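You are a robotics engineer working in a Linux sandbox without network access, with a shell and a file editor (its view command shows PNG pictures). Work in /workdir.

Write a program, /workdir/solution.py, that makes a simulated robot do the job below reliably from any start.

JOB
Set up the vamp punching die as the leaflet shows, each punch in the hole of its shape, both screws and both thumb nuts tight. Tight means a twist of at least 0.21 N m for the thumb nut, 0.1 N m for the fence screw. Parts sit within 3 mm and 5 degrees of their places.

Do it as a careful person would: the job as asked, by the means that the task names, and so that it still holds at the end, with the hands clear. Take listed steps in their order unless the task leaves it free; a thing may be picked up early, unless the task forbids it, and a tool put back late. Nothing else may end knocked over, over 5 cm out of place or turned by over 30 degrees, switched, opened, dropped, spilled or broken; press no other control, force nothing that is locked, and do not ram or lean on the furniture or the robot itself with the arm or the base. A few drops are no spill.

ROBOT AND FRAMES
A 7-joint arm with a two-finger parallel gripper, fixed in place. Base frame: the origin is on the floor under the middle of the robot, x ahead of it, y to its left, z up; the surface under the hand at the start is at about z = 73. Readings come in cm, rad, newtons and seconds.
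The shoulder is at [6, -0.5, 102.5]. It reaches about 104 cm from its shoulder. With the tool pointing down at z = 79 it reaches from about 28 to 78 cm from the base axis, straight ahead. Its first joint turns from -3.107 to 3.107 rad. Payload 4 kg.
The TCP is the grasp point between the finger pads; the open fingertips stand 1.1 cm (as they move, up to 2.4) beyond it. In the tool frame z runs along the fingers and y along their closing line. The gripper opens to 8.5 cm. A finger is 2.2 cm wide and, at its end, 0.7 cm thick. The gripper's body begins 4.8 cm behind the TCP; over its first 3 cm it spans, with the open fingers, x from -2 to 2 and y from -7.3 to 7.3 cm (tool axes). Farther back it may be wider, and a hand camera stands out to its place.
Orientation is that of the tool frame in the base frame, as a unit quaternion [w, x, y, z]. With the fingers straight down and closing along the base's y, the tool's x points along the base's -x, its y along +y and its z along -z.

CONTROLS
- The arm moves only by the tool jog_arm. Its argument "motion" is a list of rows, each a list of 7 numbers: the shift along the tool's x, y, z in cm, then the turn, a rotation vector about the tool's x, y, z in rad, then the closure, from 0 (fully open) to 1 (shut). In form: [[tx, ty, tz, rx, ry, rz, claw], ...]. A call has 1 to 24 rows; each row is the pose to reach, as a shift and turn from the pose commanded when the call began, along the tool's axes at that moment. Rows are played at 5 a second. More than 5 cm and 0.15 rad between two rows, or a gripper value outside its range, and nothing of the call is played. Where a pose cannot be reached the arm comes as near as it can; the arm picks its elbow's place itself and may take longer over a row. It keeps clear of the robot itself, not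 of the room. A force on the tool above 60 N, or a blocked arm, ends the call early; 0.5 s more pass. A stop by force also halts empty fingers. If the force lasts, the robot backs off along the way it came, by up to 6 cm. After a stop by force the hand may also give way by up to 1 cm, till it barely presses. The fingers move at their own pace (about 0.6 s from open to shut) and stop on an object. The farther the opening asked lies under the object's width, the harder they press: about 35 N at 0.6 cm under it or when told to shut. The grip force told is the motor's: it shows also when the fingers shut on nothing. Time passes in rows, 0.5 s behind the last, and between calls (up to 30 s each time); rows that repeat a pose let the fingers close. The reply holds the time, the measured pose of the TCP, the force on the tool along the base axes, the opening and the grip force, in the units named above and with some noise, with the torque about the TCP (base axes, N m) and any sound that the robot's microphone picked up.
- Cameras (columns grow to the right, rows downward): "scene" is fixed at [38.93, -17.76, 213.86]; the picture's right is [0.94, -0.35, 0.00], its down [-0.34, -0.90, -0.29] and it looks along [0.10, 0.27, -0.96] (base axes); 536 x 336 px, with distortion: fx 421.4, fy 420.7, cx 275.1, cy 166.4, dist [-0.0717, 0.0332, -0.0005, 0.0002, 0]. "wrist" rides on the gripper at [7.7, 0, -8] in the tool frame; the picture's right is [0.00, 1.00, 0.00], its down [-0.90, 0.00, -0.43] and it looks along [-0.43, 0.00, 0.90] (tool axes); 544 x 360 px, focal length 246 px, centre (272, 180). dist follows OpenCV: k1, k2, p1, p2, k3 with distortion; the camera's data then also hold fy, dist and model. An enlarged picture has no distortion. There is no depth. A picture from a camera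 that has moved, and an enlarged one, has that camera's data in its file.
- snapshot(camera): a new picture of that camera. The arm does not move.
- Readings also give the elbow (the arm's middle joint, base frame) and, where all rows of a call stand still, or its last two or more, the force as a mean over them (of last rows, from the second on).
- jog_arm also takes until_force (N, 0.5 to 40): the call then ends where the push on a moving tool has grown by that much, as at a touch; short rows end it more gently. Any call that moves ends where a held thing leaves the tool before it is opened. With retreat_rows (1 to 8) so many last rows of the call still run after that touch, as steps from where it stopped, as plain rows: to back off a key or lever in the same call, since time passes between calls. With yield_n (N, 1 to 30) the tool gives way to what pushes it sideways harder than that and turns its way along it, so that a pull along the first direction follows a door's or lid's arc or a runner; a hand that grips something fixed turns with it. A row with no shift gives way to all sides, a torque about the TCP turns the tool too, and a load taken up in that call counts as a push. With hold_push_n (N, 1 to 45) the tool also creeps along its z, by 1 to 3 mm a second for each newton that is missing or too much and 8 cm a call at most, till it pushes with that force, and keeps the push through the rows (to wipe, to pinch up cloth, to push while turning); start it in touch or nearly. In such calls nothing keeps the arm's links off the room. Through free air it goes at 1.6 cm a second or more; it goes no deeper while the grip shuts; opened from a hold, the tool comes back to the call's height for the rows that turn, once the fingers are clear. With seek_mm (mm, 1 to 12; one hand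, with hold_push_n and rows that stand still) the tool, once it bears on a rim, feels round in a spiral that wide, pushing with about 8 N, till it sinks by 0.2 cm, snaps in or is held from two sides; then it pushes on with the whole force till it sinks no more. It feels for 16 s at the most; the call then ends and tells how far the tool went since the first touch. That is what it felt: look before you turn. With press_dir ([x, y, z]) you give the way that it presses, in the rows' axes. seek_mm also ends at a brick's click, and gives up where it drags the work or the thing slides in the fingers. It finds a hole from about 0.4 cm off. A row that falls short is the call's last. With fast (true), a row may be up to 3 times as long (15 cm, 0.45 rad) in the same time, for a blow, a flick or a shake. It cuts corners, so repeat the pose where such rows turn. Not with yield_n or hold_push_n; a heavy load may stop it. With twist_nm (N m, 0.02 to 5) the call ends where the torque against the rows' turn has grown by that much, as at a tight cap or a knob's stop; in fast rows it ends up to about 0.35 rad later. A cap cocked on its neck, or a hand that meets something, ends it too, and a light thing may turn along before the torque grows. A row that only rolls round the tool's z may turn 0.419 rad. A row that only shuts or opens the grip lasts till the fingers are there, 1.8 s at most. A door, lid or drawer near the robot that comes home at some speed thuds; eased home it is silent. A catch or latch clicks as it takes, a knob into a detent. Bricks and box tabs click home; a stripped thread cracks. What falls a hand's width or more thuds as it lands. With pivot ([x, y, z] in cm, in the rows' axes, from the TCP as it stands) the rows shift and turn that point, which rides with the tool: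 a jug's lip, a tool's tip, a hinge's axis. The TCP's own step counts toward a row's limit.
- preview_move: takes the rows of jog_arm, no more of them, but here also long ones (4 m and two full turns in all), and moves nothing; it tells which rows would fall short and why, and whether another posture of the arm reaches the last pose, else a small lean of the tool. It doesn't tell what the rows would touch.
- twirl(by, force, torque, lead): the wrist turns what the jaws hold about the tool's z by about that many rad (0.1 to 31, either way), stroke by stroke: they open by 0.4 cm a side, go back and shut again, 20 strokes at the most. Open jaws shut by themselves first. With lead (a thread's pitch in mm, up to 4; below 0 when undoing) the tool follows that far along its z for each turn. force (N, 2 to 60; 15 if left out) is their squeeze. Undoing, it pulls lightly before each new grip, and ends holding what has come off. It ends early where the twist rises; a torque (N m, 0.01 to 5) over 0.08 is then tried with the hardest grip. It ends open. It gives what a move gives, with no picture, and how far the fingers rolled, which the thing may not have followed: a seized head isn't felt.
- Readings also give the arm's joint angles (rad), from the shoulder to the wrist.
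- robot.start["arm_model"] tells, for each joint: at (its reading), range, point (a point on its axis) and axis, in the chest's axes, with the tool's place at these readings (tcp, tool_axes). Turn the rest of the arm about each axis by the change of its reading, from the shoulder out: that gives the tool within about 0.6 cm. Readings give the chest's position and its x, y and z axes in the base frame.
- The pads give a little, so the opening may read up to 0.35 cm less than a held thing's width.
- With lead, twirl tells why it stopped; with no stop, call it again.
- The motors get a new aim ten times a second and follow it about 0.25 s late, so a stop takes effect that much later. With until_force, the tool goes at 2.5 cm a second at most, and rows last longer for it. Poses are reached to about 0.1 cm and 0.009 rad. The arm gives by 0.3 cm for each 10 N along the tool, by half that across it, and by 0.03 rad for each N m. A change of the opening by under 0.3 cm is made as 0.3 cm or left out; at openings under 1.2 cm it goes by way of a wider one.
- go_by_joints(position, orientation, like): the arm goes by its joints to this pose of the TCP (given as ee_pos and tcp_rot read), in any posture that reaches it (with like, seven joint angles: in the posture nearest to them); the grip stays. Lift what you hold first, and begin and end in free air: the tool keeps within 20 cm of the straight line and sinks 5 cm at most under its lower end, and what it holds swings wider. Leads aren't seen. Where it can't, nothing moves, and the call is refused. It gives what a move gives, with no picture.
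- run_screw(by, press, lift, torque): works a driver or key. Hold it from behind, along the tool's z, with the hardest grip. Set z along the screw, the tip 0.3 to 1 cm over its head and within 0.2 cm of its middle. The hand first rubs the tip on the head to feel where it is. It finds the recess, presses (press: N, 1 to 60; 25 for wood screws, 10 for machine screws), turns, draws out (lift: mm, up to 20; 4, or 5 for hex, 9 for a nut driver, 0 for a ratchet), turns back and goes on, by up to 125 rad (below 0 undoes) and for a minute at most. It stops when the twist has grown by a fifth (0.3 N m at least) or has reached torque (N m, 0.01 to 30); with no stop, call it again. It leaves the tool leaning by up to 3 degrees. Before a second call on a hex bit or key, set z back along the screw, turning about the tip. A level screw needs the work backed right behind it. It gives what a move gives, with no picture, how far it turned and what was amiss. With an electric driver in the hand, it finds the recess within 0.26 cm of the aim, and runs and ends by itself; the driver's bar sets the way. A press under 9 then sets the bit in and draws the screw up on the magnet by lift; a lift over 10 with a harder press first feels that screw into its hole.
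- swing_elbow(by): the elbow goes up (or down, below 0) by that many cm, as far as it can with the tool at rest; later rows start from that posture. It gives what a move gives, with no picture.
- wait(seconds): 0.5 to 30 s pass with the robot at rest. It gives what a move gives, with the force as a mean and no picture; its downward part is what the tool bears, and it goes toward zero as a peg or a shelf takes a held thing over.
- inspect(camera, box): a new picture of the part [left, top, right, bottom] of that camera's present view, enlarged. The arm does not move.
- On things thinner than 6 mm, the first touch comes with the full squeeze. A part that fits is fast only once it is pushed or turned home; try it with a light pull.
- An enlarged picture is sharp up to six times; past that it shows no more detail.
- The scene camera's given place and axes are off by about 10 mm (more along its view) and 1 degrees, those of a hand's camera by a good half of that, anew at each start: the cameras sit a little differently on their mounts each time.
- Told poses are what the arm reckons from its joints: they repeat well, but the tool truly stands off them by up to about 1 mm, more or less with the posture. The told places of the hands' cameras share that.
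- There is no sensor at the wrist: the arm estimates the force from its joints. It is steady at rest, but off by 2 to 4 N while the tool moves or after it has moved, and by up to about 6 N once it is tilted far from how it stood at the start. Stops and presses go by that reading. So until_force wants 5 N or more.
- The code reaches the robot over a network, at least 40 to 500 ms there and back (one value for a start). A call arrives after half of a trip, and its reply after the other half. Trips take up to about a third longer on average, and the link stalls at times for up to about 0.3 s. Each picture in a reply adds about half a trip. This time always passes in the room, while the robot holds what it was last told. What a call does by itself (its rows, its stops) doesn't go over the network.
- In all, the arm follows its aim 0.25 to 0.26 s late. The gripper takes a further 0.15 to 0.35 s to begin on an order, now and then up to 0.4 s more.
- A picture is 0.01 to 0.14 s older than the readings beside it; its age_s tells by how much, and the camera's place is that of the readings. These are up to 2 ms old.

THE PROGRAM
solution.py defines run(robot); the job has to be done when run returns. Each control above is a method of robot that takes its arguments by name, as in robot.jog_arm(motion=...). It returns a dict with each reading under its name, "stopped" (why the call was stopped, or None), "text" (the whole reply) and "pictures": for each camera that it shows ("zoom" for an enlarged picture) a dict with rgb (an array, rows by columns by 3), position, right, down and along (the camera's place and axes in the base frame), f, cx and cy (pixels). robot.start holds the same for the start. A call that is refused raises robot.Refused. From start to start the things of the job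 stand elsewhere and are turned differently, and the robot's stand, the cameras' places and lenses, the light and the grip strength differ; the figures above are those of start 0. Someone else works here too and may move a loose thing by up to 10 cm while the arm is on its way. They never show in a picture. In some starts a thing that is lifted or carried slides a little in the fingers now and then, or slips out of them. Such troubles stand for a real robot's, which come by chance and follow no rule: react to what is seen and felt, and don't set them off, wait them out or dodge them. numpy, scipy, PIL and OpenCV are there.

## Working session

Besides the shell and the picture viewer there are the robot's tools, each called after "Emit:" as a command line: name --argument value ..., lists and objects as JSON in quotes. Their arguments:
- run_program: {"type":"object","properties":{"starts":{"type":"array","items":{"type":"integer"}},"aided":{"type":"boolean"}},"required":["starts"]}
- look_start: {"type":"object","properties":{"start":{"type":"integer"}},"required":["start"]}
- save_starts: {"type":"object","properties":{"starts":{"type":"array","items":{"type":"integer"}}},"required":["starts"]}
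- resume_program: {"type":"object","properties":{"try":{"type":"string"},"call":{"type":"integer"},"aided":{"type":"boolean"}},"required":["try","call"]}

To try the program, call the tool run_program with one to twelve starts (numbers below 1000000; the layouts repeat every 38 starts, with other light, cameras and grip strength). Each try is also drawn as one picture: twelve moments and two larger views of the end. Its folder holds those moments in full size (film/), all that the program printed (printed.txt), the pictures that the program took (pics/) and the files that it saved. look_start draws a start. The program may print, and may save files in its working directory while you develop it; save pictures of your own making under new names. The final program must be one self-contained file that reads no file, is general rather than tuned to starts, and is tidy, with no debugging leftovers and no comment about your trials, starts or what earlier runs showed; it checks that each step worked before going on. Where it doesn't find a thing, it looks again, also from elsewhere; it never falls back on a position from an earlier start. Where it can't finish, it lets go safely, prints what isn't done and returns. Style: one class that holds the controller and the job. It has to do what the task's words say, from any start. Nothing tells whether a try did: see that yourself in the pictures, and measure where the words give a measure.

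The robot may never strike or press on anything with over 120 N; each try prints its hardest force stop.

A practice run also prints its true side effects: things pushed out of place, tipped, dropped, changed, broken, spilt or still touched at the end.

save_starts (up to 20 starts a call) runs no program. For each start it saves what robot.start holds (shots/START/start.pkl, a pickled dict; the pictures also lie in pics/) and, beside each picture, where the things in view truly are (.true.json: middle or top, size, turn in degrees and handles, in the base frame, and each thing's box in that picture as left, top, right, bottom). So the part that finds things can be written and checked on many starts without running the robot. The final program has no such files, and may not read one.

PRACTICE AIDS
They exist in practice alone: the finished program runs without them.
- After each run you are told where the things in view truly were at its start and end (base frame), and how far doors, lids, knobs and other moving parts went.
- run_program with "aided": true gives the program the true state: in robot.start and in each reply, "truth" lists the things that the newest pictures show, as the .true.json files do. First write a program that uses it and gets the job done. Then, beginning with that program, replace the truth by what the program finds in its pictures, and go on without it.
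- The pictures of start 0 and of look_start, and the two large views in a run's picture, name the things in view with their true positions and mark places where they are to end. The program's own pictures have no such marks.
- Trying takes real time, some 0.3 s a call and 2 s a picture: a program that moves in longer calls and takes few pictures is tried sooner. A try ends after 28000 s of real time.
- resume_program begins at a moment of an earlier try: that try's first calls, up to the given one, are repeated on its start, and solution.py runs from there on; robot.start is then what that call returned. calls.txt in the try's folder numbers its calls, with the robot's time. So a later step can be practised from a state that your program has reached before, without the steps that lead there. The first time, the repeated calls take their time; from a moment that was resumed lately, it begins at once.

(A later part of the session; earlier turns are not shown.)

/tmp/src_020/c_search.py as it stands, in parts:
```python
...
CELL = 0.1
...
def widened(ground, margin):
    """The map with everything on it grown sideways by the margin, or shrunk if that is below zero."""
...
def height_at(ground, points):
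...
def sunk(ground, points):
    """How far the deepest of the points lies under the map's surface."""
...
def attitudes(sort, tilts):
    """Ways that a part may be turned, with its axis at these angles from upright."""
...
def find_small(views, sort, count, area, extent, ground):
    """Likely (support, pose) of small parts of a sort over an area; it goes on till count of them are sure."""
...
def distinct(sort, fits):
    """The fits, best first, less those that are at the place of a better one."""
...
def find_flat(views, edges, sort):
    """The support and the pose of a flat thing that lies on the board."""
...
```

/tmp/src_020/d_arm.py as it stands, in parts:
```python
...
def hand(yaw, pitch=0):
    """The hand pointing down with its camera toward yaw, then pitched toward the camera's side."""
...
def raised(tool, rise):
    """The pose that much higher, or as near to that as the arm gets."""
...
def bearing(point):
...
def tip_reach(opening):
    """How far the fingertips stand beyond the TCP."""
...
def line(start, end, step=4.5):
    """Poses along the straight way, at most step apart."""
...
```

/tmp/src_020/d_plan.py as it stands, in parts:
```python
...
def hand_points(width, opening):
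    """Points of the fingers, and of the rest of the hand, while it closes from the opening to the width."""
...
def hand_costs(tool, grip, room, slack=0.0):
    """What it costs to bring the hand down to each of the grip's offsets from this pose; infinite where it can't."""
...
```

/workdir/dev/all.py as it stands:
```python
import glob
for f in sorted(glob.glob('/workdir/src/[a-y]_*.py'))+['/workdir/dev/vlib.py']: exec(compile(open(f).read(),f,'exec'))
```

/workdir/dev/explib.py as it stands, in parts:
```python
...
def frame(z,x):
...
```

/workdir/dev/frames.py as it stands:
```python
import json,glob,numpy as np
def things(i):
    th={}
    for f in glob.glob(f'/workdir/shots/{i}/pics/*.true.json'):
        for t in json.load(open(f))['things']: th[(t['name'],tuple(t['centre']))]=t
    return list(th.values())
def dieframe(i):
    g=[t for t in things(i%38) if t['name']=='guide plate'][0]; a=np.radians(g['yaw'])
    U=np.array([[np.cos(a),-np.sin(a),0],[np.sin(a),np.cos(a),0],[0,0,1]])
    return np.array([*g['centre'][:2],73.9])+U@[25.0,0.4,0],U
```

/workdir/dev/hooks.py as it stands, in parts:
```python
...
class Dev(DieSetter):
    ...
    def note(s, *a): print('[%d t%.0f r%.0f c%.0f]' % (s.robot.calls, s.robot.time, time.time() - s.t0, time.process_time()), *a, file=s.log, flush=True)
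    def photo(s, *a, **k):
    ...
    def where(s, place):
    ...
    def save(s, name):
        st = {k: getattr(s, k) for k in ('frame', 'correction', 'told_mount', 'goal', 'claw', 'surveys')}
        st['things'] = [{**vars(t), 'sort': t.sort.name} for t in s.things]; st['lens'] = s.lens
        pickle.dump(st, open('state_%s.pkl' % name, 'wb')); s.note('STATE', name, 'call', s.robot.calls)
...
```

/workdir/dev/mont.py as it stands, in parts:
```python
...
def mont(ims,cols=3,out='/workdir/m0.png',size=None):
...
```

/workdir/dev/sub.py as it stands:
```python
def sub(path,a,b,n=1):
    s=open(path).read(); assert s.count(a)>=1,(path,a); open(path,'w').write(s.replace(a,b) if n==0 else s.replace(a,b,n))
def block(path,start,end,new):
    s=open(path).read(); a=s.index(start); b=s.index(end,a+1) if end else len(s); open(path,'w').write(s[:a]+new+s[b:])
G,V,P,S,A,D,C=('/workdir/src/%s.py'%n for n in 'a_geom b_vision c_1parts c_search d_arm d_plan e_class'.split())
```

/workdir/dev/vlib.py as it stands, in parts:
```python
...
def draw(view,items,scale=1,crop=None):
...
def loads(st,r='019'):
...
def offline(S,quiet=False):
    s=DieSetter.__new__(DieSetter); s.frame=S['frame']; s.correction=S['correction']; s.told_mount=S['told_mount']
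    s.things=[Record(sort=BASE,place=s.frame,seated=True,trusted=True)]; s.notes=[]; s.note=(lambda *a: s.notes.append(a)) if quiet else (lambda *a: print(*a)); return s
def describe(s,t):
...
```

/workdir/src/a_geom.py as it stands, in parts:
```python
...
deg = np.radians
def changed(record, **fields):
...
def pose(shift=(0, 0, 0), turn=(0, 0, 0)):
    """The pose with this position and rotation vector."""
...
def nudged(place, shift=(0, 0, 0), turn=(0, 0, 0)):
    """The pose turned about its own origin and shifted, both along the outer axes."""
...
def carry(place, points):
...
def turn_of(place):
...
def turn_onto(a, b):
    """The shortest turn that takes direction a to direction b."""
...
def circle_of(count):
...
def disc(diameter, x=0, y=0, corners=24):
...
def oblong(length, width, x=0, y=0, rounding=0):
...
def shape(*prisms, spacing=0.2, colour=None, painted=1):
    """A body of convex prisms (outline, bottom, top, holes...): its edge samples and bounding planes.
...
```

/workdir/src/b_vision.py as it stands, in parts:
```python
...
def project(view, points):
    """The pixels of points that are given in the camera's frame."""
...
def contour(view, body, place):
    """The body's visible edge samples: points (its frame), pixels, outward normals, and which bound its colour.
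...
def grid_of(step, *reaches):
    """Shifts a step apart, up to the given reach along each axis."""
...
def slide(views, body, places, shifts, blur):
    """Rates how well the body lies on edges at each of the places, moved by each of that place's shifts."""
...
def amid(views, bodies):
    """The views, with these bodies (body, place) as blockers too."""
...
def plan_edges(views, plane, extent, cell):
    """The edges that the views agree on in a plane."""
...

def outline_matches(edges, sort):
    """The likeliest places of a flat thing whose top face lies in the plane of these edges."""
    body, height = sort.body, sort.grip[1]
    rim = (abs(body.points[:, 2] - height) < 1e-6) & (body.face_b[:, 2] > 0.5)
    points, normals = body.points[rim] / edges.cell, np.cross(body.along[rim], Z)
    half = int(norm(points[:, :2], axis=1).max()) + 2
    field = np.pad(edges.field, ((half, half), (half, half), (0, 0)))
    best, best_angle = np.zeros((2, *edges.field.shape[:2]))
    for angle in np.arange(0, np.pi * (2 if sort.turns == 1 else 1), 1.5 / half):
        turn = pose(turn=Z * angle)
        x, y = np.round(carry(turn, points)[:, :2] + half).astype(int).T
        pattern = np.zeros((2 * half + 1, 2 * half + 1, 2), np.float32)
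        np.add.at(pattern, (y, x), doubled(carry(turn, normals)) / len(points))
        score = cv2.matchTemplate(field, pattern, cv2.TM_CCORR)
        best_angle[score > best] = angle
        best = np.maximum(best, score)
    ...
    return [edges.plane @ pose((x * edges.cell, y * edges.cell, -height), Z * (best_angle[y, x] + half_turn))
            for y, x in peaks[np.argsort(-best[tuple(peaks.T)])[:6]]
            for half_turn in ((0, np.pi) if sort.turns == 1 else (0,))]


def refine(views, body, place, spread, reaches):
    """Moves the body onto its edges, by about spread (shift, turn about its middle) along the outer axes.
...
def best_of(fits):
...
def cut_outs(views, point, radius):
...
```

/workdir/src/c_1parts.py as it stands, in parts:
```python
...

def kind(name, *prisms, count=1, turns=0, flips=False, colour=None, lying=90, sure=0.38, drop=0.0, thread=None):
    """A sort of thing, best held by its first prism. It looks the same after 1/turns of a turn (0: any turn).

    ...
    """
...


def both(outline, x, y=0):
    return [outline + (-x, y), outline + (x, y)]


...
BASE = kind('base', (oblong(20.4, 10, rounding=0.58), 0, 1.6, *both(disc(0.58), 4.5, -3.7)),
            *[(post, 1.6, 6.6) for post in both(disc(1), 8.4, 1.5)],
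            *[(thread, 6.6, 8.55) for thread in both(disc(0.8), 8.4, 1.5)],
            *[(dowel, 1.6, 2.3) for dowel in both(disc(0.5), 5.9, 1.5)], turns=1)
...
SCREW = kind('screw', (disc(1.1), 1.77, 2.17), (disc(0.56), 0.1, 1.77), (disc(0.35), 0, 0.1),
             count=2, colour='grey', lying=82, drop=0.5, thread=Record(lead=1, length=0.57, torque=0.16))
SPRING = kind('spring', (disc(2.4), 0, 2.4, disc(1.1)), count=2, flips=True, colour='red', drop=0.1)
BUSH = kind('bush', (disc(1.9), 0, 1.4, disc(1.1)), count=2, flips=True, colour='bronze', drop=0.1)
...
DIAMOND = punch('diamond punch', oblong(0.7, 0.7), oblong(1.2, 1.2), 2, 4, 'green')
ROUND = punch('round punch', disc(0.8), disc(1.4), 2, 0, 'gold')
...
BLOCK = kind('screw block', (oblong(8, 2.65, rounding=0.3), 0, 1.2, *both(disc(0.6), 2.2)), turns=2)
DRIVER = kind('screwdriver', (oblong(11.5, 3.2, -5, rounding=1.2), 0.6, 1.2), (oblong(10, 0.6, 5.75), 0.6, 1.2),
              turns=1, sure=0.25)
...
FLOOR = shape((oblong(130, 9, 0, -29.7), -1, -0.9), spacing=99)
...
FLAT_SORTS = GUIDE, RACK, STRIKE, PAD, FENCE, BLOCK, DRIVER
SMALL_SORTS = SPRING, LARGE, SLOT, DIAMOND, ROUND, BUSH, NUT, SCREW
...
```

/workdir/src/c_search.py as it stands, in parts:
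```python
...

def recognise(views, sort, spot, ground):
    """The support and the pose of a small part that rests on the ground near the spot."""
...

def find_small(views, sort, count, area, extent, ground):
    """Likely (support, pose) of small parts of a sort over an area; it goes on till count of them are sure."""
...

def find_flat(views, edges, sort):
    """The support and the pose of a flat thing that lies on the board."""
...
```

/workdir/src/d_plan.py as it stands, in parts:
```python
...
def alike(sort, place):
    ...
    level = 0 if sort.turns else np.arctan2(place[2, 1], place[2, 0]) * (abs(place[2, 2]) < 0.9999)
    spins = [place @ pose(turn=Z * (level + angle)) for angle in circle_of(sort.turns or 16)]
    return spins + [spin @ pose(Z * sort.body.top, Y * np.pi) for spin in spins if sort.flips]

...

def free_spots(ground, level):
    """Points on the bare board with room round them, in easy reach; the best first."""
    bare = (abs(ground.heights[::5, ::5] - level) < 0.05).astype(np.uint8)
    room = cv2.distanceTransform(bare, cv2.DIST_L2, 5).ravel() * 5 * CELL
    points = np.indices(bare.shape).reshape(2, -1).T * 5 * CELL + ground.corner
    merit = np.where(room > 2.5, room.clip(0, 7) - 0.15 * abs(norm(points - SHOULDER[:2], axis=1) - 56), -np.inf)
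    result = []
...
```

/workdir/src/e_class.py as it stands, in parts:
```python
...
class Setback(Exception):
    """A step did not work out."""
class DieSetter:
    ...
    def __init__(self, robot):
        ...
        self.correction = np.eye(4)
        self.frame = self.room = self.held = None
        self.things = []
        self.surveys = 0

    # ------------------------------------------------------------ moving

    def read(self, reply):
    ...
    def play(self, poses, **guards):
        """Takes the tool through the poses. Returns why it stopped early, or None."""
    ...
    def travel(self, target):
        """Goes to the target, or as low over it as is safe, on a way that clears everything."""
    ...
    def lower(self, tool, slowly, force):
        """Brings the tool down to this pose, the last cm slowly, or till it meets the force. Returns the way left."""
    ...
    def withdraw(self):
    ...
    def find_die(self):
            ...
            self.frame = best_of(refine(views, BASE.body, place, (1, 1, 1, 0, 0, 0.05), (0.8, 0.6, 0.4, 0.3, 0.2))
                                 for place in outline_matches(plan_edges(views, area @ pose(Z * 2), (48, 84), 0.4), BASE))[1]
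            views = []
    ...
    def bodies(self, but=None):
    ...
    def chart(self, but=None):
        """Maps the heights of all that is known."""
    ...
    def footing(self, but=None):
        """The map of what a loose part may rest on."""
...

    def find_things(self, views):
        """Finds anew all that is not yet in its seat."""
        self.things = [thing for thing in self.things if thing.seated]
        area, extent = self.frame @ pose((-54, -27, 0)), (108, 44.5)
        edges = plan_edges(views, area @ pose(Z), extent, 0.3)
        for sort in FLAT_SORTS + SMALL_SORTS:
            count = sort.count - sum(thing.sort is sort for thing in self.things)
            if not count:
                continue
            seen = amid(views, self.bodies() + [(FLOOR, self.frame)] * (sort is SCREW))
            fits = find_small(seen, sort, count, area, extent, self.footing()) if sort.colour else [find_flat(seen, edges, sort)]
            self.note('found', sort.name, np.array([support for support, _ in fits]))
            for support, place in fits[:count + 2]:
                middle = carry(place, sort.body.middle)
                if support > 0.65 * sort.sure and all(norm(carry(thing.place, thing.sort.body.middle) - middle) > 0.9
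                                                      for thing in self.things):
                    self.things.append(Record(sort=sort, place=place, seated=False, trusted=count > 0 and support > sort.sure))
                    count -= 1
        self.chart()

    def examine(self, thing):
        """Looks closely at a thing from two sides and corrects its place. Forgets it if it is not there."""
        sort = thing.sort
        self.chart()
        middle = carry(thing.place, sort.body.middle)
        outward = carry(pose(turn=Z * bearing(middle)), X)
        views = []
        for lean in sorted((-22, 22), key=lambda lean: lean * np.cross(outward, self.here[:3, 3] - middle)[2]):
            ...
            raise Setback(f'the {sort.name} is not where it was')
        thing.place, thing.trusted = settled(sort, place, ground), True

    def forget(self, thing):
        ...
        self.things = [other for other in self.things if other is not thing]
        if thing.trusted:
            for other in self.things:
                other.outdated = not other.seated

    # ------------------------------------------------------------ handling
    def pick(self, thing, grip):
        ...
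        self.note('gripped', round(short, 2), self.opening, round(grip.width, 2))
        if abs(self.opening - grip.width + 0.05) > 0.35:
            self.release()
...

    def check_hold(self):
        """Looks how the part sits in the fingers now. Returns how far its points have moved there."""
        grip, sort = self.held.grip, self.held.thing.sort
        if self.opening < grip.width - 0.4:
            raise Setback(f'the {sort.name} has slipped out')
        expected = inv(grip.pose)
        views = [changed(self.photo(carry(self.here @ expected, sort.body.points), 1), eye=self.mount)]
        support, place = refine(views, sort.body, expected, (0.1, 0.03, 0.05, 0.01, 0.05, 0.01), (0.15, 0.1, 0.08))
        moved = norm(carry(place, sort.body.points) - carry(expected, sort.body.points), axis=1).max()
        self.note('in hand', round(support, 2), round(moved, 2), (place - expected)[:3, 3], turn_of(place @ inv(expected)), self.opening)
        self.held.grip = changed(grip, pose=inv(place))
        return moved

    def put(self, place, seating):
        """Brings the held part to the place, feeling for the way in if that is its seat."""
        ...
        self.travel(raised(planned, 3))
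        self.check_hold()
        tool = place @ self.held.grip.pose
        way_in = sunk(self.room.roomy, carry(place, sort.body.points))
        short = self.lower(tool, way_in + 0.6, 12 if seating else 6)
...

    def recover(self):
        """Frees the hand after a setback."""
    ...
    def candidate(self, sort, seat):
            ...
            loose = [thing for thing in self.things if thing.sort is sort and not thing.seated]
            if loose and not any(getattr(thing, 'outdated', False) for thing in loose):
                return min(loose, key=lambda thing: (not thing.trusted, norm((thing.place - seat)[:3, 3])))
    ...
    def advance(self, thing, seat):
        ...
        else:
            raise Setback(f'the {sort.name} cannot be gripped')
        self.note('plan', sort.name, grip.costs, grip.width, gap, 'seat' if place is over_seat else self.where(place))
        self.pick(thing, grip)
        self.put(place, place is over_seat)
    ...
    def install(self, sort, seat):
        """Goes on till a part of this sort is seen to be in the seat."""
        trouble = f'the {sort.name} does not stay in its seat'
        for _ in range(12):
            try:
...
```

View /workdir/m0.png

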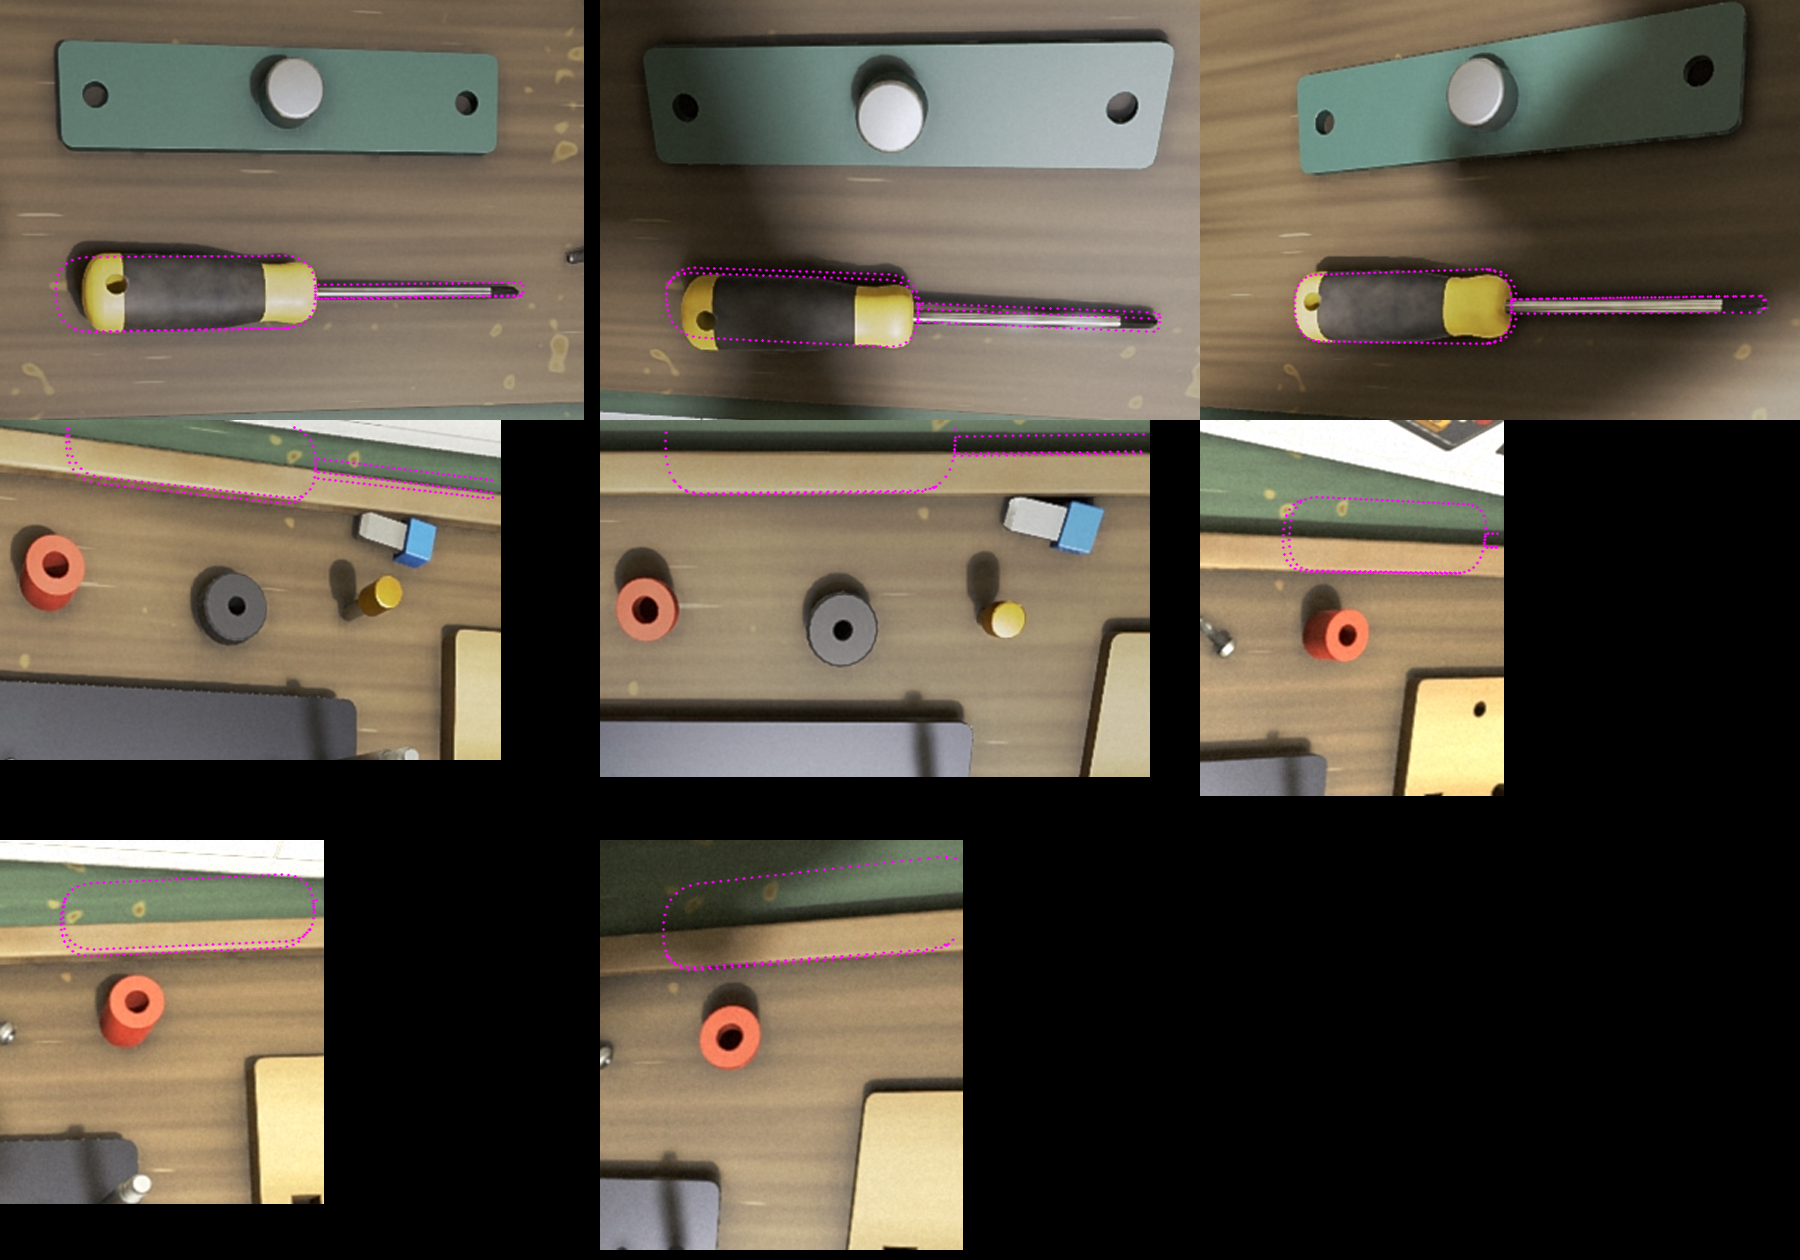

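```bash
cd /workdir; for d in runs/019_start* runs/020_start*; do echo $d $(stat -c %y $d/v000.pkl | cut -c12-19) $(stat -c %y $d/log.txt | cut -c12-19) $(tail -n 40 $d/log.txt | grep -ao '^ *[v0-9 ]*\[[0-9]* t[0-9]* r[0-9]* c[0-9]*\]' | tail -1 | grep -o '\[.*'); done; grep -a -B1 -A3 'spring' runs/020_start0/calls.log | head -5; sed -n '244,250p' runs/020_start0/calls.txt | cut -c1-250; grep -a '^24[3-9] \|^250 ' runs/020_start0/calls.log | cut -c1-520
```

```text
runs/019_start0 02:59:08 03:00:32 [53 t77 r96 c5]
runs/019_start10 02:59:24 03:01:04 [53 t98 r111 c5]
runs/019_start11 02:59:23 03:00:45 [52 t74 r91 c5]
runs/019_start13 02:59:05 03:00:28 [53 t75 r93 c6]
runs/019_start14 02:59:24 03:02:09 [85 t156 r176 c14]
runs/019_start16 02:59:42 03:01:01 [53 t73 r90 c5]
runs/019_start19 02:59:42 03:01:31 [70 t107 r120 c10]
runs/019_start2 02:59:05 03:02:42 [120 t191 r226 c22]
runs/019_start4 02:59:25 03:01:17 [70 t104 r124 c10]
runs/019_start9 02:59:09 03:00:39 [56 t84 r102 c5]
runs/020_start0 05:40:51 06:21:33 [824 t1651 r2456 c563]
runs/020_start14 05:40:49 05:51:14 [170 t444 r636 c158]
runs/020_start3 05:40:49 05:48:20 [137 t338 r461 c104]
244 506.2 s jog_arm
245 507.8 s jog_arm
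246 511.5 s jog_arm
247 513.5 s jog_arm
248 513.5 s inspect
249 519.0 s jog_arm
250 522.0 s jog_arm
243 jog_arm 9 {'until_force': 7} time_s: 505.1 | ee_pos: [70.16, 29.4, 76.72] | tcp_rot: [-0.012, 0.984, 0.165, 0.063] | force: [0.3, 0.9, 0.4] | mean force: [0.36, 0.93, 0.52] | moment: [-0.08, 0.05, 0.06] | grip_width: 3.08 | finger_force: 0.2 | joint angles: [0.463, 1.126, 0.084, 0.876, -0.079, 1.012, -0.063] | elbow: [40.29, 16.51, 120.51] | joints allow a turn about the tool's z of: [3.316, -3.491] | chest position: [0.01, 0.01, 102.48] | chest axes: [[1.0, 0.0, 0.0], [0.0, 1.0, 0.0], [0.0, 0.0, 1.0]]
244 jog_arm 1 {} time_s: 506.2 | ee_pos: [70.16, 29.4, 76.77] | tcp_rot: [-0.012, 0.984, 0.165, 0.063] | force: [0.2, 0.8, 0.6] | mean force: [0.27, 0.88, 0.68] | moment: [-0.06, 0.03, 0.11] | grip_width: 2.0 | finger_force: 35.0 | joint angles: [0.463, 1.126, 0.084, 0.874, -0.079, 1.014, -0.063] | elbow: [40.29, 16.51, 120.51] | joints allow a turn about the tool's z of: [3.316, -3.491] | chest position: [0.01, 0.01, 102.48] | chest axes: [[1.0, 0.0, 0.0], [0.0, 1.0, 0.0], [0.0, 0.0, 1.0]]
245 jog_arm 5 {} time_s: 507.8 | ee_pos: [70.18, 29.38, 79.33] | tcp_rot: [-0.012, 0.984, 0.165, 0.064] | force: [0.2, 1.2, 0.0] | mean force: [-0.24, 0.67, 0.06] | moment: [-0.07, -0.15, 0.06] | grip_width: 2.0 | finger_force: 35.2 | joint angles: [0.463, 1.094, 0.084, 0.86, -0.075, 1.059, -0.065] | elbow: [39.71, 16.2, 121.69] | joints allow a turn about the tool's z of: [3.316, -3.491] | chest position: [0.01, 0.01, 102.48] | chest axes: [[1.0, 0.0, 0.0], [0.0, 1.0, 0.0], [0.0, 0.0, 1.0]]
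246 jog_arm 15 {} time_s: 511.5 | ee_pos: [56.66, 34.74, 86.26] | tcp_rot: [-0.041, 0.613, 0.789, 0.023] | force: [-0.1, 0.2, 0.9] | moment: [0.06, -0.26, 0.01] | grip_width: 2.0 | finger_force: 35.2 | joint angles: [0.431, 0.888, -0.267, 1.107, 0.126, 1.147, 1.169] | elbow: [35.8, 13.1, 129.1] | joints allow a turn about the tool's z of: [4.887, -2.269] | chest position: [0.01, 0.01, 102.48] | chest axes: [[1.0, 0.0, 0.0], [0.0, 1.0, 0.0], [0.0, 0.0, 1.0]]
247 jog_arm 7 {} time_s: 513.5 | ee_pos: [51.44, 35.68, 86.51] | tcp_rot: [-0.06, 0.383, 0.922, 0.025] | force: [0.5, 0.6, -1.0] | mean force: [0.19, 0.59, -0.7] | moment: [0.23, -0.02, 0.02] | grip_width: 2.0 | finger_force: 34.9 | joint angles: [0.387, 0.853, -0.424, 1.227, 0.208, 1.131, 1.585] | elbow: [35.38, 11.39, 130.28] | joints allow a turn about the tool's z of: [5.411, -1.92] | chest position: [0.01, 0.01, 102.48] | chest axes: [[1.0, 0.0, 0.0], [0.0, 1.0, 0.0], [0.0, 0.0, 1.0]]
249 jog_arm 24 {'until_force': 12} time_s: 519.0 | ee_pos: [51.38, 35.65, 80.76] | tcp_rot: [-0.06, 0.383, 0.922, 0.025] | force: [-1.0, 1.0, 0.3] | moment: [0.08, -0.17, 0.14] | grip_width: 2.4 | finger_force: 34.5 | joint angles: [0.391, 0.925, -0.408, 1.283, 0.232, 1.005, 1.58] | elbow: [37.2, 12.2, 128.0] | joints allow a turn about the tool's z of: [5.411, -1.92] | chest position: [0.01, 0.01, 102.48] | chest axes: [[1.0, 0.0, 0.0], [0.0, 1.0, 0.0], [0.0, 0.0, 1.0]]
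250 jog_arm 12 {'until_force': 12} time_s: 522.0 | ee_pos: [51.36, 35.59, 78.45] | tcp_rot: [-0.06, 0.383, 0.922, 0.025] | force: [1.5, 0.1, 0.6] | mean force: [1.58, 0.06, 0.92] | moment: [-0.06, 0.03, 0.07] | grip_width: 2.4 | finger_force: 34.7 | joint angles: [0.393, 0.958, -0.401, 1.299, 0.243, 0.958, 1.576] | elbow: [37.91, 12.6, 126.91] | joints allow a turn about the tool's z of: [5.411, -1.92] | chest position: [0.01, 0.01, 102.48] | chest axes: [[1.0, 0.0, 0.0], [0.0, 1.0, 0.0], [0.0, 0.0, 1.0]]
```

```bash
cd /workdir; export OPENBLAS_NUM_THREADS=1; python3 - <<'E'
exec(open('/workdir/dev/sub.py').read())
# ---- parts
block(P,'def kind(','def both(','''def kind(name, *prisms, count=1, turns=0, flips=False, colour=None, lying=90, sure=0.38, drop=0.0, give=0.0,
         thread=None):
    """A sort of thing, best held by its first prism. It looks the same after 1/turns of a turn (0: any turn).

    Small parts have a colour and lie at an angle (degrees) when they fall over. From a support of sure on, a match
    in the pictures is trusted. A part is let go by drop over its seat, and a grip squashes it by give.
    """
    body = shape(*prisms, spacing=0.14 if colour else 0.3, colour=colour, painted=len(prisms) if thread else 1)
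    outline, bottom, top = prisms[0][:3]
    balance = np.average([corners.mean(0) for corners in body.corners], axis=0,
                         weights=[cv2.contourArea(np.float32(prism[0])) * (prism[2] - prism[1]) for prism in prisms])
    return Record(name=name, body=body, bulk=body, count=count, turns=turns, flips=flips, colour=colour, drop=drop,
                  give=give, thread=thread, sure=sure, lying=deg(lying), prisms=prisms, outline=outline,
                  grip=(bottom, top), balance=balance, spot=body.middle if colour == 'grey' else Z * (bottom + top) / 2)


''')
sub(P,"colour='red', drop=0.1)","colour='red', drop=0.1, give=0.5)")
block(P,"DRIVER = kind(","BOARD =","""DRIVER = kind('screwdriver', (oblong(10.4, 3.1, -4.45, rounding=1.1), 1.1, 1.5), (oblong(10, 0.6, 5.75), 1.1, 1.5),
              turns=1, sure=0.25)
DRIVER.bulk = shape((oblong(11.2, 3.7, -4.45), 0, 3.4), (oblong(10.5, 1, 5.75), 0, 2), spacing=99)
""")
# ---- vision
sub(V,'''def outline_matches(edges, sort):
    """The likeliest places of a flat thing whose top face lies in the plane of these edges."""''','''def outline_matches(edges, sort):
    """Places of a flat thing whose top face lies in the plane of these edges, the likeliest first."""''')
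sub(V,"peaks[np.argsort(-best[tuple(peaks.T)])[:6]]","peaks[np.argsort(-best[tuple(peaks.T)])[:60]]")
sub(C,"(48, 84), 0.4), BASE))[1]","(48, 84), 0.4), BASE)[:12])[1]")
# ---- search
block(S,'def recognise(','def find_small(','''def unrest(sort, place, ground):
    """How far (cm) a thing at this place is from resting on the ground: afloat, sunk in or off its balance."""
    points = carry(place, sort.body.points)
    depth = sunk(ground, points)
    beside = height_at(ground, points + 0.25 * np.array([X, Y, -X, -Y, 0 * Z])[:, None]).max(0)
    touching = np.float32(points[points[:, 2] + depth < beside + 0.2, :2])
    inside = cv2.pointPolygonTest(cv2.convexHull(touching), carry(place, sort.balance)[:2], True)
    return max(0, abs(depth) - 0.25) + max(0, -inside - 0.2)


def recognise(views, sort, spot, ground):
    """The support and the pose of a small part that rests on the ground near the spot."""
    views = cut_outs(views, spot, 5)
    tilts = [0, 82, 90, 180]
    if np.ptp(height_at(ground, spot + grid_of(0.5, 2.5, 2.5, 0))) > 0.3:
        tilts += [20, 40, 60, 110]
    places = [pose(spot) @ turn @ pose(-sort.spot) for turn in attitudes(sort, deg(tilts))]
    shifts = np.tile(grid_of(0.16, 0.8, 0.8, 0), (len(places), 1, 1))
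    for place, shift in zip(places, shifts):
        shift[:, 2] = sunk(ground, carry(place, sort.body.points[::3]) + shift[:, None])
    scores = slide(views, sort.body, places, shifts, 0.11)
    places = [nudged(place, shift[score.argmax()]) for place, shift, score in zip(places, shifts, scores)]
    scores = scores.max(1) - [0.3 * unrest(sort, place, ground) for place in places]
    fits = []
    for i in np.argsort(-scores)[:5]:
        support, place = refine(views, sort.body, places[i], (0.3, 0.3, 0.1, 0.1, 0.1, 0.2), (0.25, 0.18, 0.12, 0.08))
        fits.append((support * min(1, 0.2 + 0.4 * len(views)) - 0.25 * unrest(sort, place, ground), place))
    return best_of(fits)


''')
block(S,'def find_flat(',None,'''def find_flat(views, edges_at, sort, ground):
    """The support and the pose of a flat thing, given the edges at each height. It may lie askew on something."""
    fits = []
    for rise in (0, 0.7, 1.4, 2.2, 3.2, 4.5)[:1 if sort is DRIVER else None]:
        places = outline_matches(edges_at(1 + rise), sort)
        if not rise:
            places = [place for place in places if abs(sunk(ground, carry(place, [sort.balance * (1, 1, 0)]))) < 0.7]
        for place in places[:10 if sort.turns == 1 else 6]:
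            seeing = [view for view in views if len(contour(view, sort.body, inv(view.eye) @ place)[0]) > 20]
            tilt = 0.1 * bool(rise)
            fits.append(refine(seeing, sort.body, place, (0.5, 0.5, 0.3, tilt, tilt, 0.05),
                               (0.6, 0.6, 0.4, 0.3, 0.2, 0.15) if rise else (0.4, 0.3, 0.15)))
        if fits and best_of(fits)[0] > sort.sure + 0.08:
            break
    return sorted(fits, key=lambda fit: -fit[0])[:1]


def settled(views, sort, place, ground):
    """The pose put quite upright and down on the ground, if it is about so."""
    upward = place[:3, 2] * np.sign(place[2, 2])
    if upward[2] > np.cos(deg(9)) and np.ptp(sort.outline @ place[2, :2]) < 0.3:
        place = nudged(place @ pose(sort.body.middle), turn=turn_onto(upward, Z)) @ pose(-sort.body.middle)
    depth = sunk(ground, carry(place, sort.body.points))
    return refine(views, sort.body, nudged(place, Z * depth * (abs(depth) < 0.2)), (0.1, 0.1, 0, 0, 0, 0.05), (0.1, 0.08))[1]
''')
# ---- plan
sub(D,'''    spins = [place @ pose(turn=Z * (level + angle)) for angle in circle_of(sort.turns or 16)]
''','''    angles = circle_of(sort.turns or 16)
    if not sort.turns and abs(place[2, 2]) < 0.5:
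        angles = np.r_[angles, deg([-8, 8, 172, 188])]
    spins = [place @ pose(turn=Z * (level + angle)) for angle in angles]
''')
sub(D,'''def free_spots(ground, level):
    """Points on the bare board with room round them, in easy reach; the best first."""
    bare = (abs(ground.heights[::5, ::5] - level) < 0.05).astype(np.uint8)
    room = cv2.distanceTransform(bare, cv2.DIST_L2, 5).ravel() * 5 * CELL
    points = np.indices(bare.shape).reshape(2, -1).T * 5 * CELL + ground.corner
''','''def clearance(ground, level):
    """A map of how far the bare board reaches round each cell."""
    bare = np.uint8(abs(ground.heights - level) < 0.05)
    return Record(corner=ground.corner, heights=cv2.distanceTransform(bare, cv2.DIST_L2, 5) * CELL)


def free_spots(ground, level):
    """Points on the bare board with room round them, in easy reach; the best first."""
    room = clearance(ground, level).heights[::5, ::5]
    points = np.indices(room.shape).reshape(2, -1).T * 5 * CELL + ground.corner
    room = room.ravel()
''')
open(D,'a').write('''

def choose_drag(sort, place, room, level):
    """The pose of the shut fingers on a part that is hemmed in, and the shift that draws it clear; or two None."""
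    points = carry(place, sort.body.points)
    top = np.r_[carry(place, sort.spot)[:2], carry(place, sort.body.corners[0])[:, 2].max()]
    space, solid = clearance(room.ground, level), widened(room.ground, -0.2)
    shifts = [shift for shift in np.c_[np.r_[disc(4, corners=16), disc(7, corners=16)], np.zeros(32)]
              if sunk(solid, points + np.outer(np.linspace(0, 1, 8), shift)[:, None]).max() < max(0.15, sunk(solid, points))]
    merits = [min(2.5, height_at(space, points + shift).min()) - 0.1 * norm(shift) for shift in shifts]
    outward = np.cross(carry(pose(turn=Z * bearing(top)), X), Z)
    tips = hand_points(0, 0)[0]
    for i in np.argsort(merits)[::-1][:8]:
        options = []
        for yaw, lean in product(circle_of(24), deg([0, 12, 25])):
            tool = pose(turn=outward * lean) @ hand(yaw)
            turned = carry(tool, tips)
            tool[:3, 3] = top - turned[turned[:, 2] < turned[:, 2].min() + 0.05].mean(0)
            aside = grid_of(0.2, 0.6, 0.6, 0)
            fist = Record(width=0, opening=0, offsets=aside @ tool[:3, :3])
            costs = sum(hand_costs(nudged(tool, share * shifts[i]), fist, room) for share in (0, 0.5, 1))
            costs = costs + 3 * norm(aside, axis=1) + 4 * lean
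            options.append((-costs.min(), nudged(tool, aside[costs.argmin()])))
        merit, tool = best_of(options)
        if merit > -np.inf:
            return tool, shifts[i]
    return None, None
''')
# ---- class
sub(C,"        self.surveys = 0\n","        self.surveys = 0\n        self.outdated = True\n")
block(C,"    def find_things(","    def examine(",'''    def find_things(self, views):
        """Finds anew all that is not yet in its seat."""
        self.things = [thing for thing in self.things if thing.seated]
        area, extent = self.frame @ pose((-54, -27, 0)), (108, 44.5)
        edges_at = lru_cache(lambda height: plan_edges(views, area @ pose(Z * height), extent, 0.3))
        for sort in FLAT_SORTS + SMALL_SORTS:
            count = sort.count - sum(thing.sort is sort for thing in self.things)
            if not count:
                continue
            seen = amid(views, self.bodies() + [(FLOOR, self.frame)] * (sort is SCREW))
            if sort.colour:
                fits = find_small(seen, sort, count, area, extent, self.footing())
            else:
                fits = find_flat(seen, edges_at, sort, self.footing())
            if self.seat is not None and sort is self.wanted:
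                fits = distinct(sort, fits + [refine(seen, sort.body, self.seat, (0.2, 0.2, 0.3, 0.05, 0.05, 0.05), (0.3, 0.2, 0.1))])
            self.note('found', sort.name, np.array([support for support, _ in fits]))
            for support, place in fits[:count + 2]:
                middle = carry(place, sort.body.middle)
                if support > 0.75 * sort.sure and all(norm(carry(thing.place, thing.sort.body.middle) - middle) > 0.9
                                                      for thing in self.things):
                    self.things.append(Record(sort=sort, place=place, seated=False, trusted=count > 0 and support > sort.sure))
                    count -= 1
        self.outdated = False
        self.chart()

''')
sub(C,"        self.frame = self.room = self.held = None\n","        self.frame = self.room = self.held = self.wanted = self.seat = None\n")
sub(C,"settled(sort, place, ground)","settled(views, sort, place, ground)")
sub(C,'''        if thing.trusted:
            for other in self.things:
                other.outdated = not other.seated
''','''        self.outdated |= thing.trusted
''')
sub(C,"if loose and not any(getattr(thing, 'outdated', False) for thing in loose):","if loose and not self.outdated:")
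sub(C,"        trouble = f'the {sort.name} does not stay in its seat'\n","        self.wanted, self.seat = sort, seat\n        trouble = f'the {sort.name} does not stay in its seat'\n")
sub(C,"if abs(self.opening - grip.width + 0.05) > 0.35:","if not -0.4 - sort.give < self.opening - grip.width < 0.3:")
block(C,"    def check_hold(","    def put(",'''    def check_hold(self):
        """Looks how the part sits in the fingers now. Returns how far its points have moved there."""
        grip, sort = self.held.grip, self.held.thing.sort
        if self.opening < 0.3:
            raise Setback(f'the {sort.name} has slipped out')
        expected = inv(grip.pose)
        views = [changed(self.photo(carry(self.here @ expected, sort.body.points), 1.3), eye=self.mount)]
        support, place = find_in_hand(views, sort, expected, Z * (tip_reach(grip.width) - 0.75))
        moved = norm(carry(place, sort.body.points) - carry(expected, sort.body.points), axis=1).max()
        self.note('in hand', round(support, 2), round(moved, 2), (place - expected)[:3, 3], turn_of(place @ inv(expected)), self.opening)
        self.held.grip = changed(grip, pose=inv(place))
        return moved

''')
open(S,'a').write('''

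def find_in_hand(views, sort, expected, pinch):
    """The support and the pose of a part that may have slid between the pads, or turned round the pinch."""
    angles = deg(np.arange(-8, 9) * (5 if sort.colour else 1.5))
    places = [pose(pinch, Y * angle) @ pose(-pinch) @ expected for angle in angles]
    shifts = grid_of(0.12, 0.84, 0, 0.84)
    scores = slide(views, sort.body, places, [shifts] * len(places), 0.07)
    scores -= 0.05 * norm(shifts, axis=1) + 0.1 * abs(angles[:, None])
    angle, shift = np.unravel_index(scores.argmax(), scores.shape)
    kept, slipped = (refine(views, sort.body, place, (0.1, 0.03, 0.05, 0.01, 0.05, 0.01), (0.15, 0.1, 0.08))
                     for place in (expected, nudged(places[angle], shifts[shift])))
    return slipped if slipped[0] > kept[0] + 0.08 else kept
''')
sub(C,'''        self.check_hold()
        tool = place @ self.held.grip.pose
''','''        slipped = self.check_hold() > 0.3
        tool = place @ self.held.grip.pose
        if slipped:
            if seating and hand_costs(tool, self.held.grip, self.room, 0.1)[0] == np.inf:
                raise Setback(f'the {sort.name} has slid in the fingers')
            self.travel(raised(tool, 3))
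''')
sub(C,'''        else:
            raise Setback(f'the {sort.name} cannot be gripped')
''','''        else:
            return self.drag(thing)
''')
sub(C,"    def recover(self):",'''    def drag(self, thing):
        """Presses the shut fingers on a part that is hemmed in and draws it to where there is room for them."""
        tool, shift = choose_drag(thing.sort, thing.place, self.room, self.frame[2, 3])
        if tool is None:
            raise Setback(f'the {thing.sort.name} cannot be gripped')
        self.note('drag', self.where(tool), shift @ self.frame[:3, :3])
        self.claw = 1
        self.travel(raised(tool, 3))
        self.lower(nudged(tool, -0.4 * Z), 1.2, 5)
        self.play([self.goal] * 3 + line(self.goal, nudged(self.goal, shift), 0.25), hold_push_n=8,
                  press_dir=(-self.goal[2, :3]).tolist())
        self.goal = self.here
        self.withdraw()
        thing.place = nudged(thing.place, shift)

    def recover(self):''')
sub('/workdir/dev/vlib.py',"s.notes=[];","s.notes=[]; s.seat=s.wanted=None;")
sub('/workdir/dev/hooks.py',"'claw', 'surveys')","'claw', 'surveys', 'outdated')")
E
(python3 dev/t_cand.py 0 > /tmp/c0.txt 2>&1 &) ; timeout 570 python3 dev/t_cand.py 1; sleep 15; cat /tmp/c0.txt
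```

```text
019_2 42s spr .94,.92 lar .79 slo .76,.69 dia .80,.62 rou .69,.50 bus .88,.63 thu .74,.61 scr .56,.52,.29,.21 
     round[6.3,-25.1,0.36 t80] screw[4.6,-13.9,0.25 t80] screw[-2.1,-10.9,0.26 t81] screw?[27.6,14.2,1.43 t82]
019_9 46s spr .98,.97 lar .87 slo .81,.76 dia .64,.38,.22,.17 rou .68,.59 bus .89,.56 thu .61,.57 scr .49,.44,.30,.22 
     diamo?[32.3,16.4,-0.89 t2] bush[5.9,-25.5,0.05 t94] screw[-2.5,-7.7,0.26 t80] screw[-8.4,-9.2,0.27 t82] screw?[33.7,16.2,0.13 t40]
019_11 43s spr 1.01,.96 lar .85 slo .74,.66 dia .70,.58 rou .69,.67 bus .89,.76 thu .63,.59 scr .51,.44,.36,.28 
     screw[-8.3,-7.6,0.30 t83] screw[13.3,6.3,0.23 t81] screw?[-6.5,14.3,2.16 t108]
019_14 39s spr .95,.92 lar .81 slo .74,.65 dia .77,.70 rou .71,.67 bus .75,.64 thu .62,.61 scr .52,.52,.33,.33 
     screw[-7.1,-16.1,0.21 t78] screw[3.0,11.7,0.27 t83] screw?[-1.0,-15.1,0.11 t39] screw?[33.7,13.7,0.06 t21]
019_19 40s spr .93,.92 lar .84 slo .84,.73 dia .80,.72 rou .68,.54 bus .73,.72 thu .82,.65 scr .61,.48,.30,.10 
     bush[6.6,-24.0,-0.30 t37] screw[-10.1,-17.4,0.24 t83] screw[-14.1,3.9,0.26 t81] screw?[14.1,13.6,1.39 t83]
020_3_8 45s spr .99,.94 lar .82 slo .71,.65 dia .61,.58 rou .71,.63 bus .93,.77 thu .64,.61 scr .47,.46,.32,.30 
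     screw[-9.5,-15.9,0.18 t82] screw[20.6,-3.0,0.24 t82] screw?[1.2,-23.4,0.03 t20] screw?[22.2,-7.9,0.09 t38]
020_14_34 46s spr .96,.95 lar .84 slo .82,.57 dia .67,.65 rou .67,.65 bus .78,.66 thu .61,.60 scr .48,.45,.33,.31 
     screw[-7.1,-16.1,0.22 t79] screw[3.1,11.7,0.19 t80] screw?[15.9,8.9,0.06 t39] screw?[37.2,7.7,0.08 t40]
019_0 38s spr 1.02,1.02 lar .86 slo .77,.73 dia .73,.63 rou .72,.67 bus .67,.57 thu .76,.70 scr .63,.51,.29,.26 
     bush[12.2,-24.1,-0.05 t89] screw[-11.1,-16.4,0.21 t82] screw[-9.1,-12.3,0.29 t83] screw?[15.9,8.9,0.01 t36]
019_4 46s spr 1.02,1.00 lar .75 slo .74,.71 dia .63,.46 rou .78,.67 bus .91,.85 thu .65,.47 scr .49,.49,.31,.24 
     thumb[17.3,-23.7,-0.19 t44] screw[-12.8,-0.7,0.28 t82] screw[11.3,2.7,0.23 t83] screw?[19.3,13.5,0.35 t21]
019_10 37s spr .98,.97 lar .94 slo .84,.72 dia .74,.67 rou .69,.69 bus .80,.75 thu .70,.63 scr .52,.49,.33,.28 
     screw[13.7,-11.4,0.17 t80] screw[-10.8,5.8,0.20 t82] screw?[-15.8,17.7,-0.79 t22]
019_13 40s spr .78,.73 lar .69 slo .68,.57 dia .67,.51 rou .66,.50 bus .84,.65 thu .72,.72 scr .52,.52,.24,.23 
     screw[-13.7,-4.0,0.30 t85] screw[13.1,-15.0,0.19 t81]
019_16 38s spr .99,.99 lar .89 slo .77,.73 dia .85,.63 rou .57,.21,.18,.15 bus .89,.78 thu .70,.62 scr .59,.51,.33,.27 
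     screw[6.1,-16.3,0.24 t80] screw[16.6,-7.8,0.33 t82] screw?[32.5,15.9,0.61 t59]
020_0_8 41s spr 1.00,.99 lar .84 slo .75,.72 dia .71,.61 rou .71,.65 bus .71,.55 thu .75,.70 scr .56,.53,.28,.27 
     bush[12.3,-25.5,0.02 t91] screw[-11.2,-16.4,0.26 t84] screw[-9.2,-12.3,0.22 t81]
020_14_8 44s spr .98,.95 lar .80 slo .76,.59 dia .74,.65 rou .71,.65 bus .79,.71 thu .62,.61 scr .48,.48,.35,.34 
     screw[3.0,11.6,0.26 t83] screw[-7.1,-16.1,0.22 t79] screw?[28.3,17.7,-0.84 t19] screw?[33.6,13.7,0.10 t24]
```

```bash
cd /workdir; export OPENBLAS_NUM_THREADS=1; cat > /tmp/a.py <<'E'
exec(open('/workdir/dev/all.py').read())
ims=[]
for st,k,p in ((16,ROUND,(32.9,16.4,-0.9)),(9,DIAMOND,(32.3,16.4,-0.9))):
    S,V=loads(st); T=S['frame']@pose(p)
    for v in V:
        px=project(v,carry(inv(v.eye)@T,[0,0,3]))
        if -40<px[0]<584 and -40<px[1]<400:
            ims.append(draw(v,[(k.body,inv(v.eye)@T,v.blockers)],1))
    print(len(ims))
mont(ims,3,'/workdir/m0.png')
E
python3 /tmp/a.py
```

```text
3
6
```

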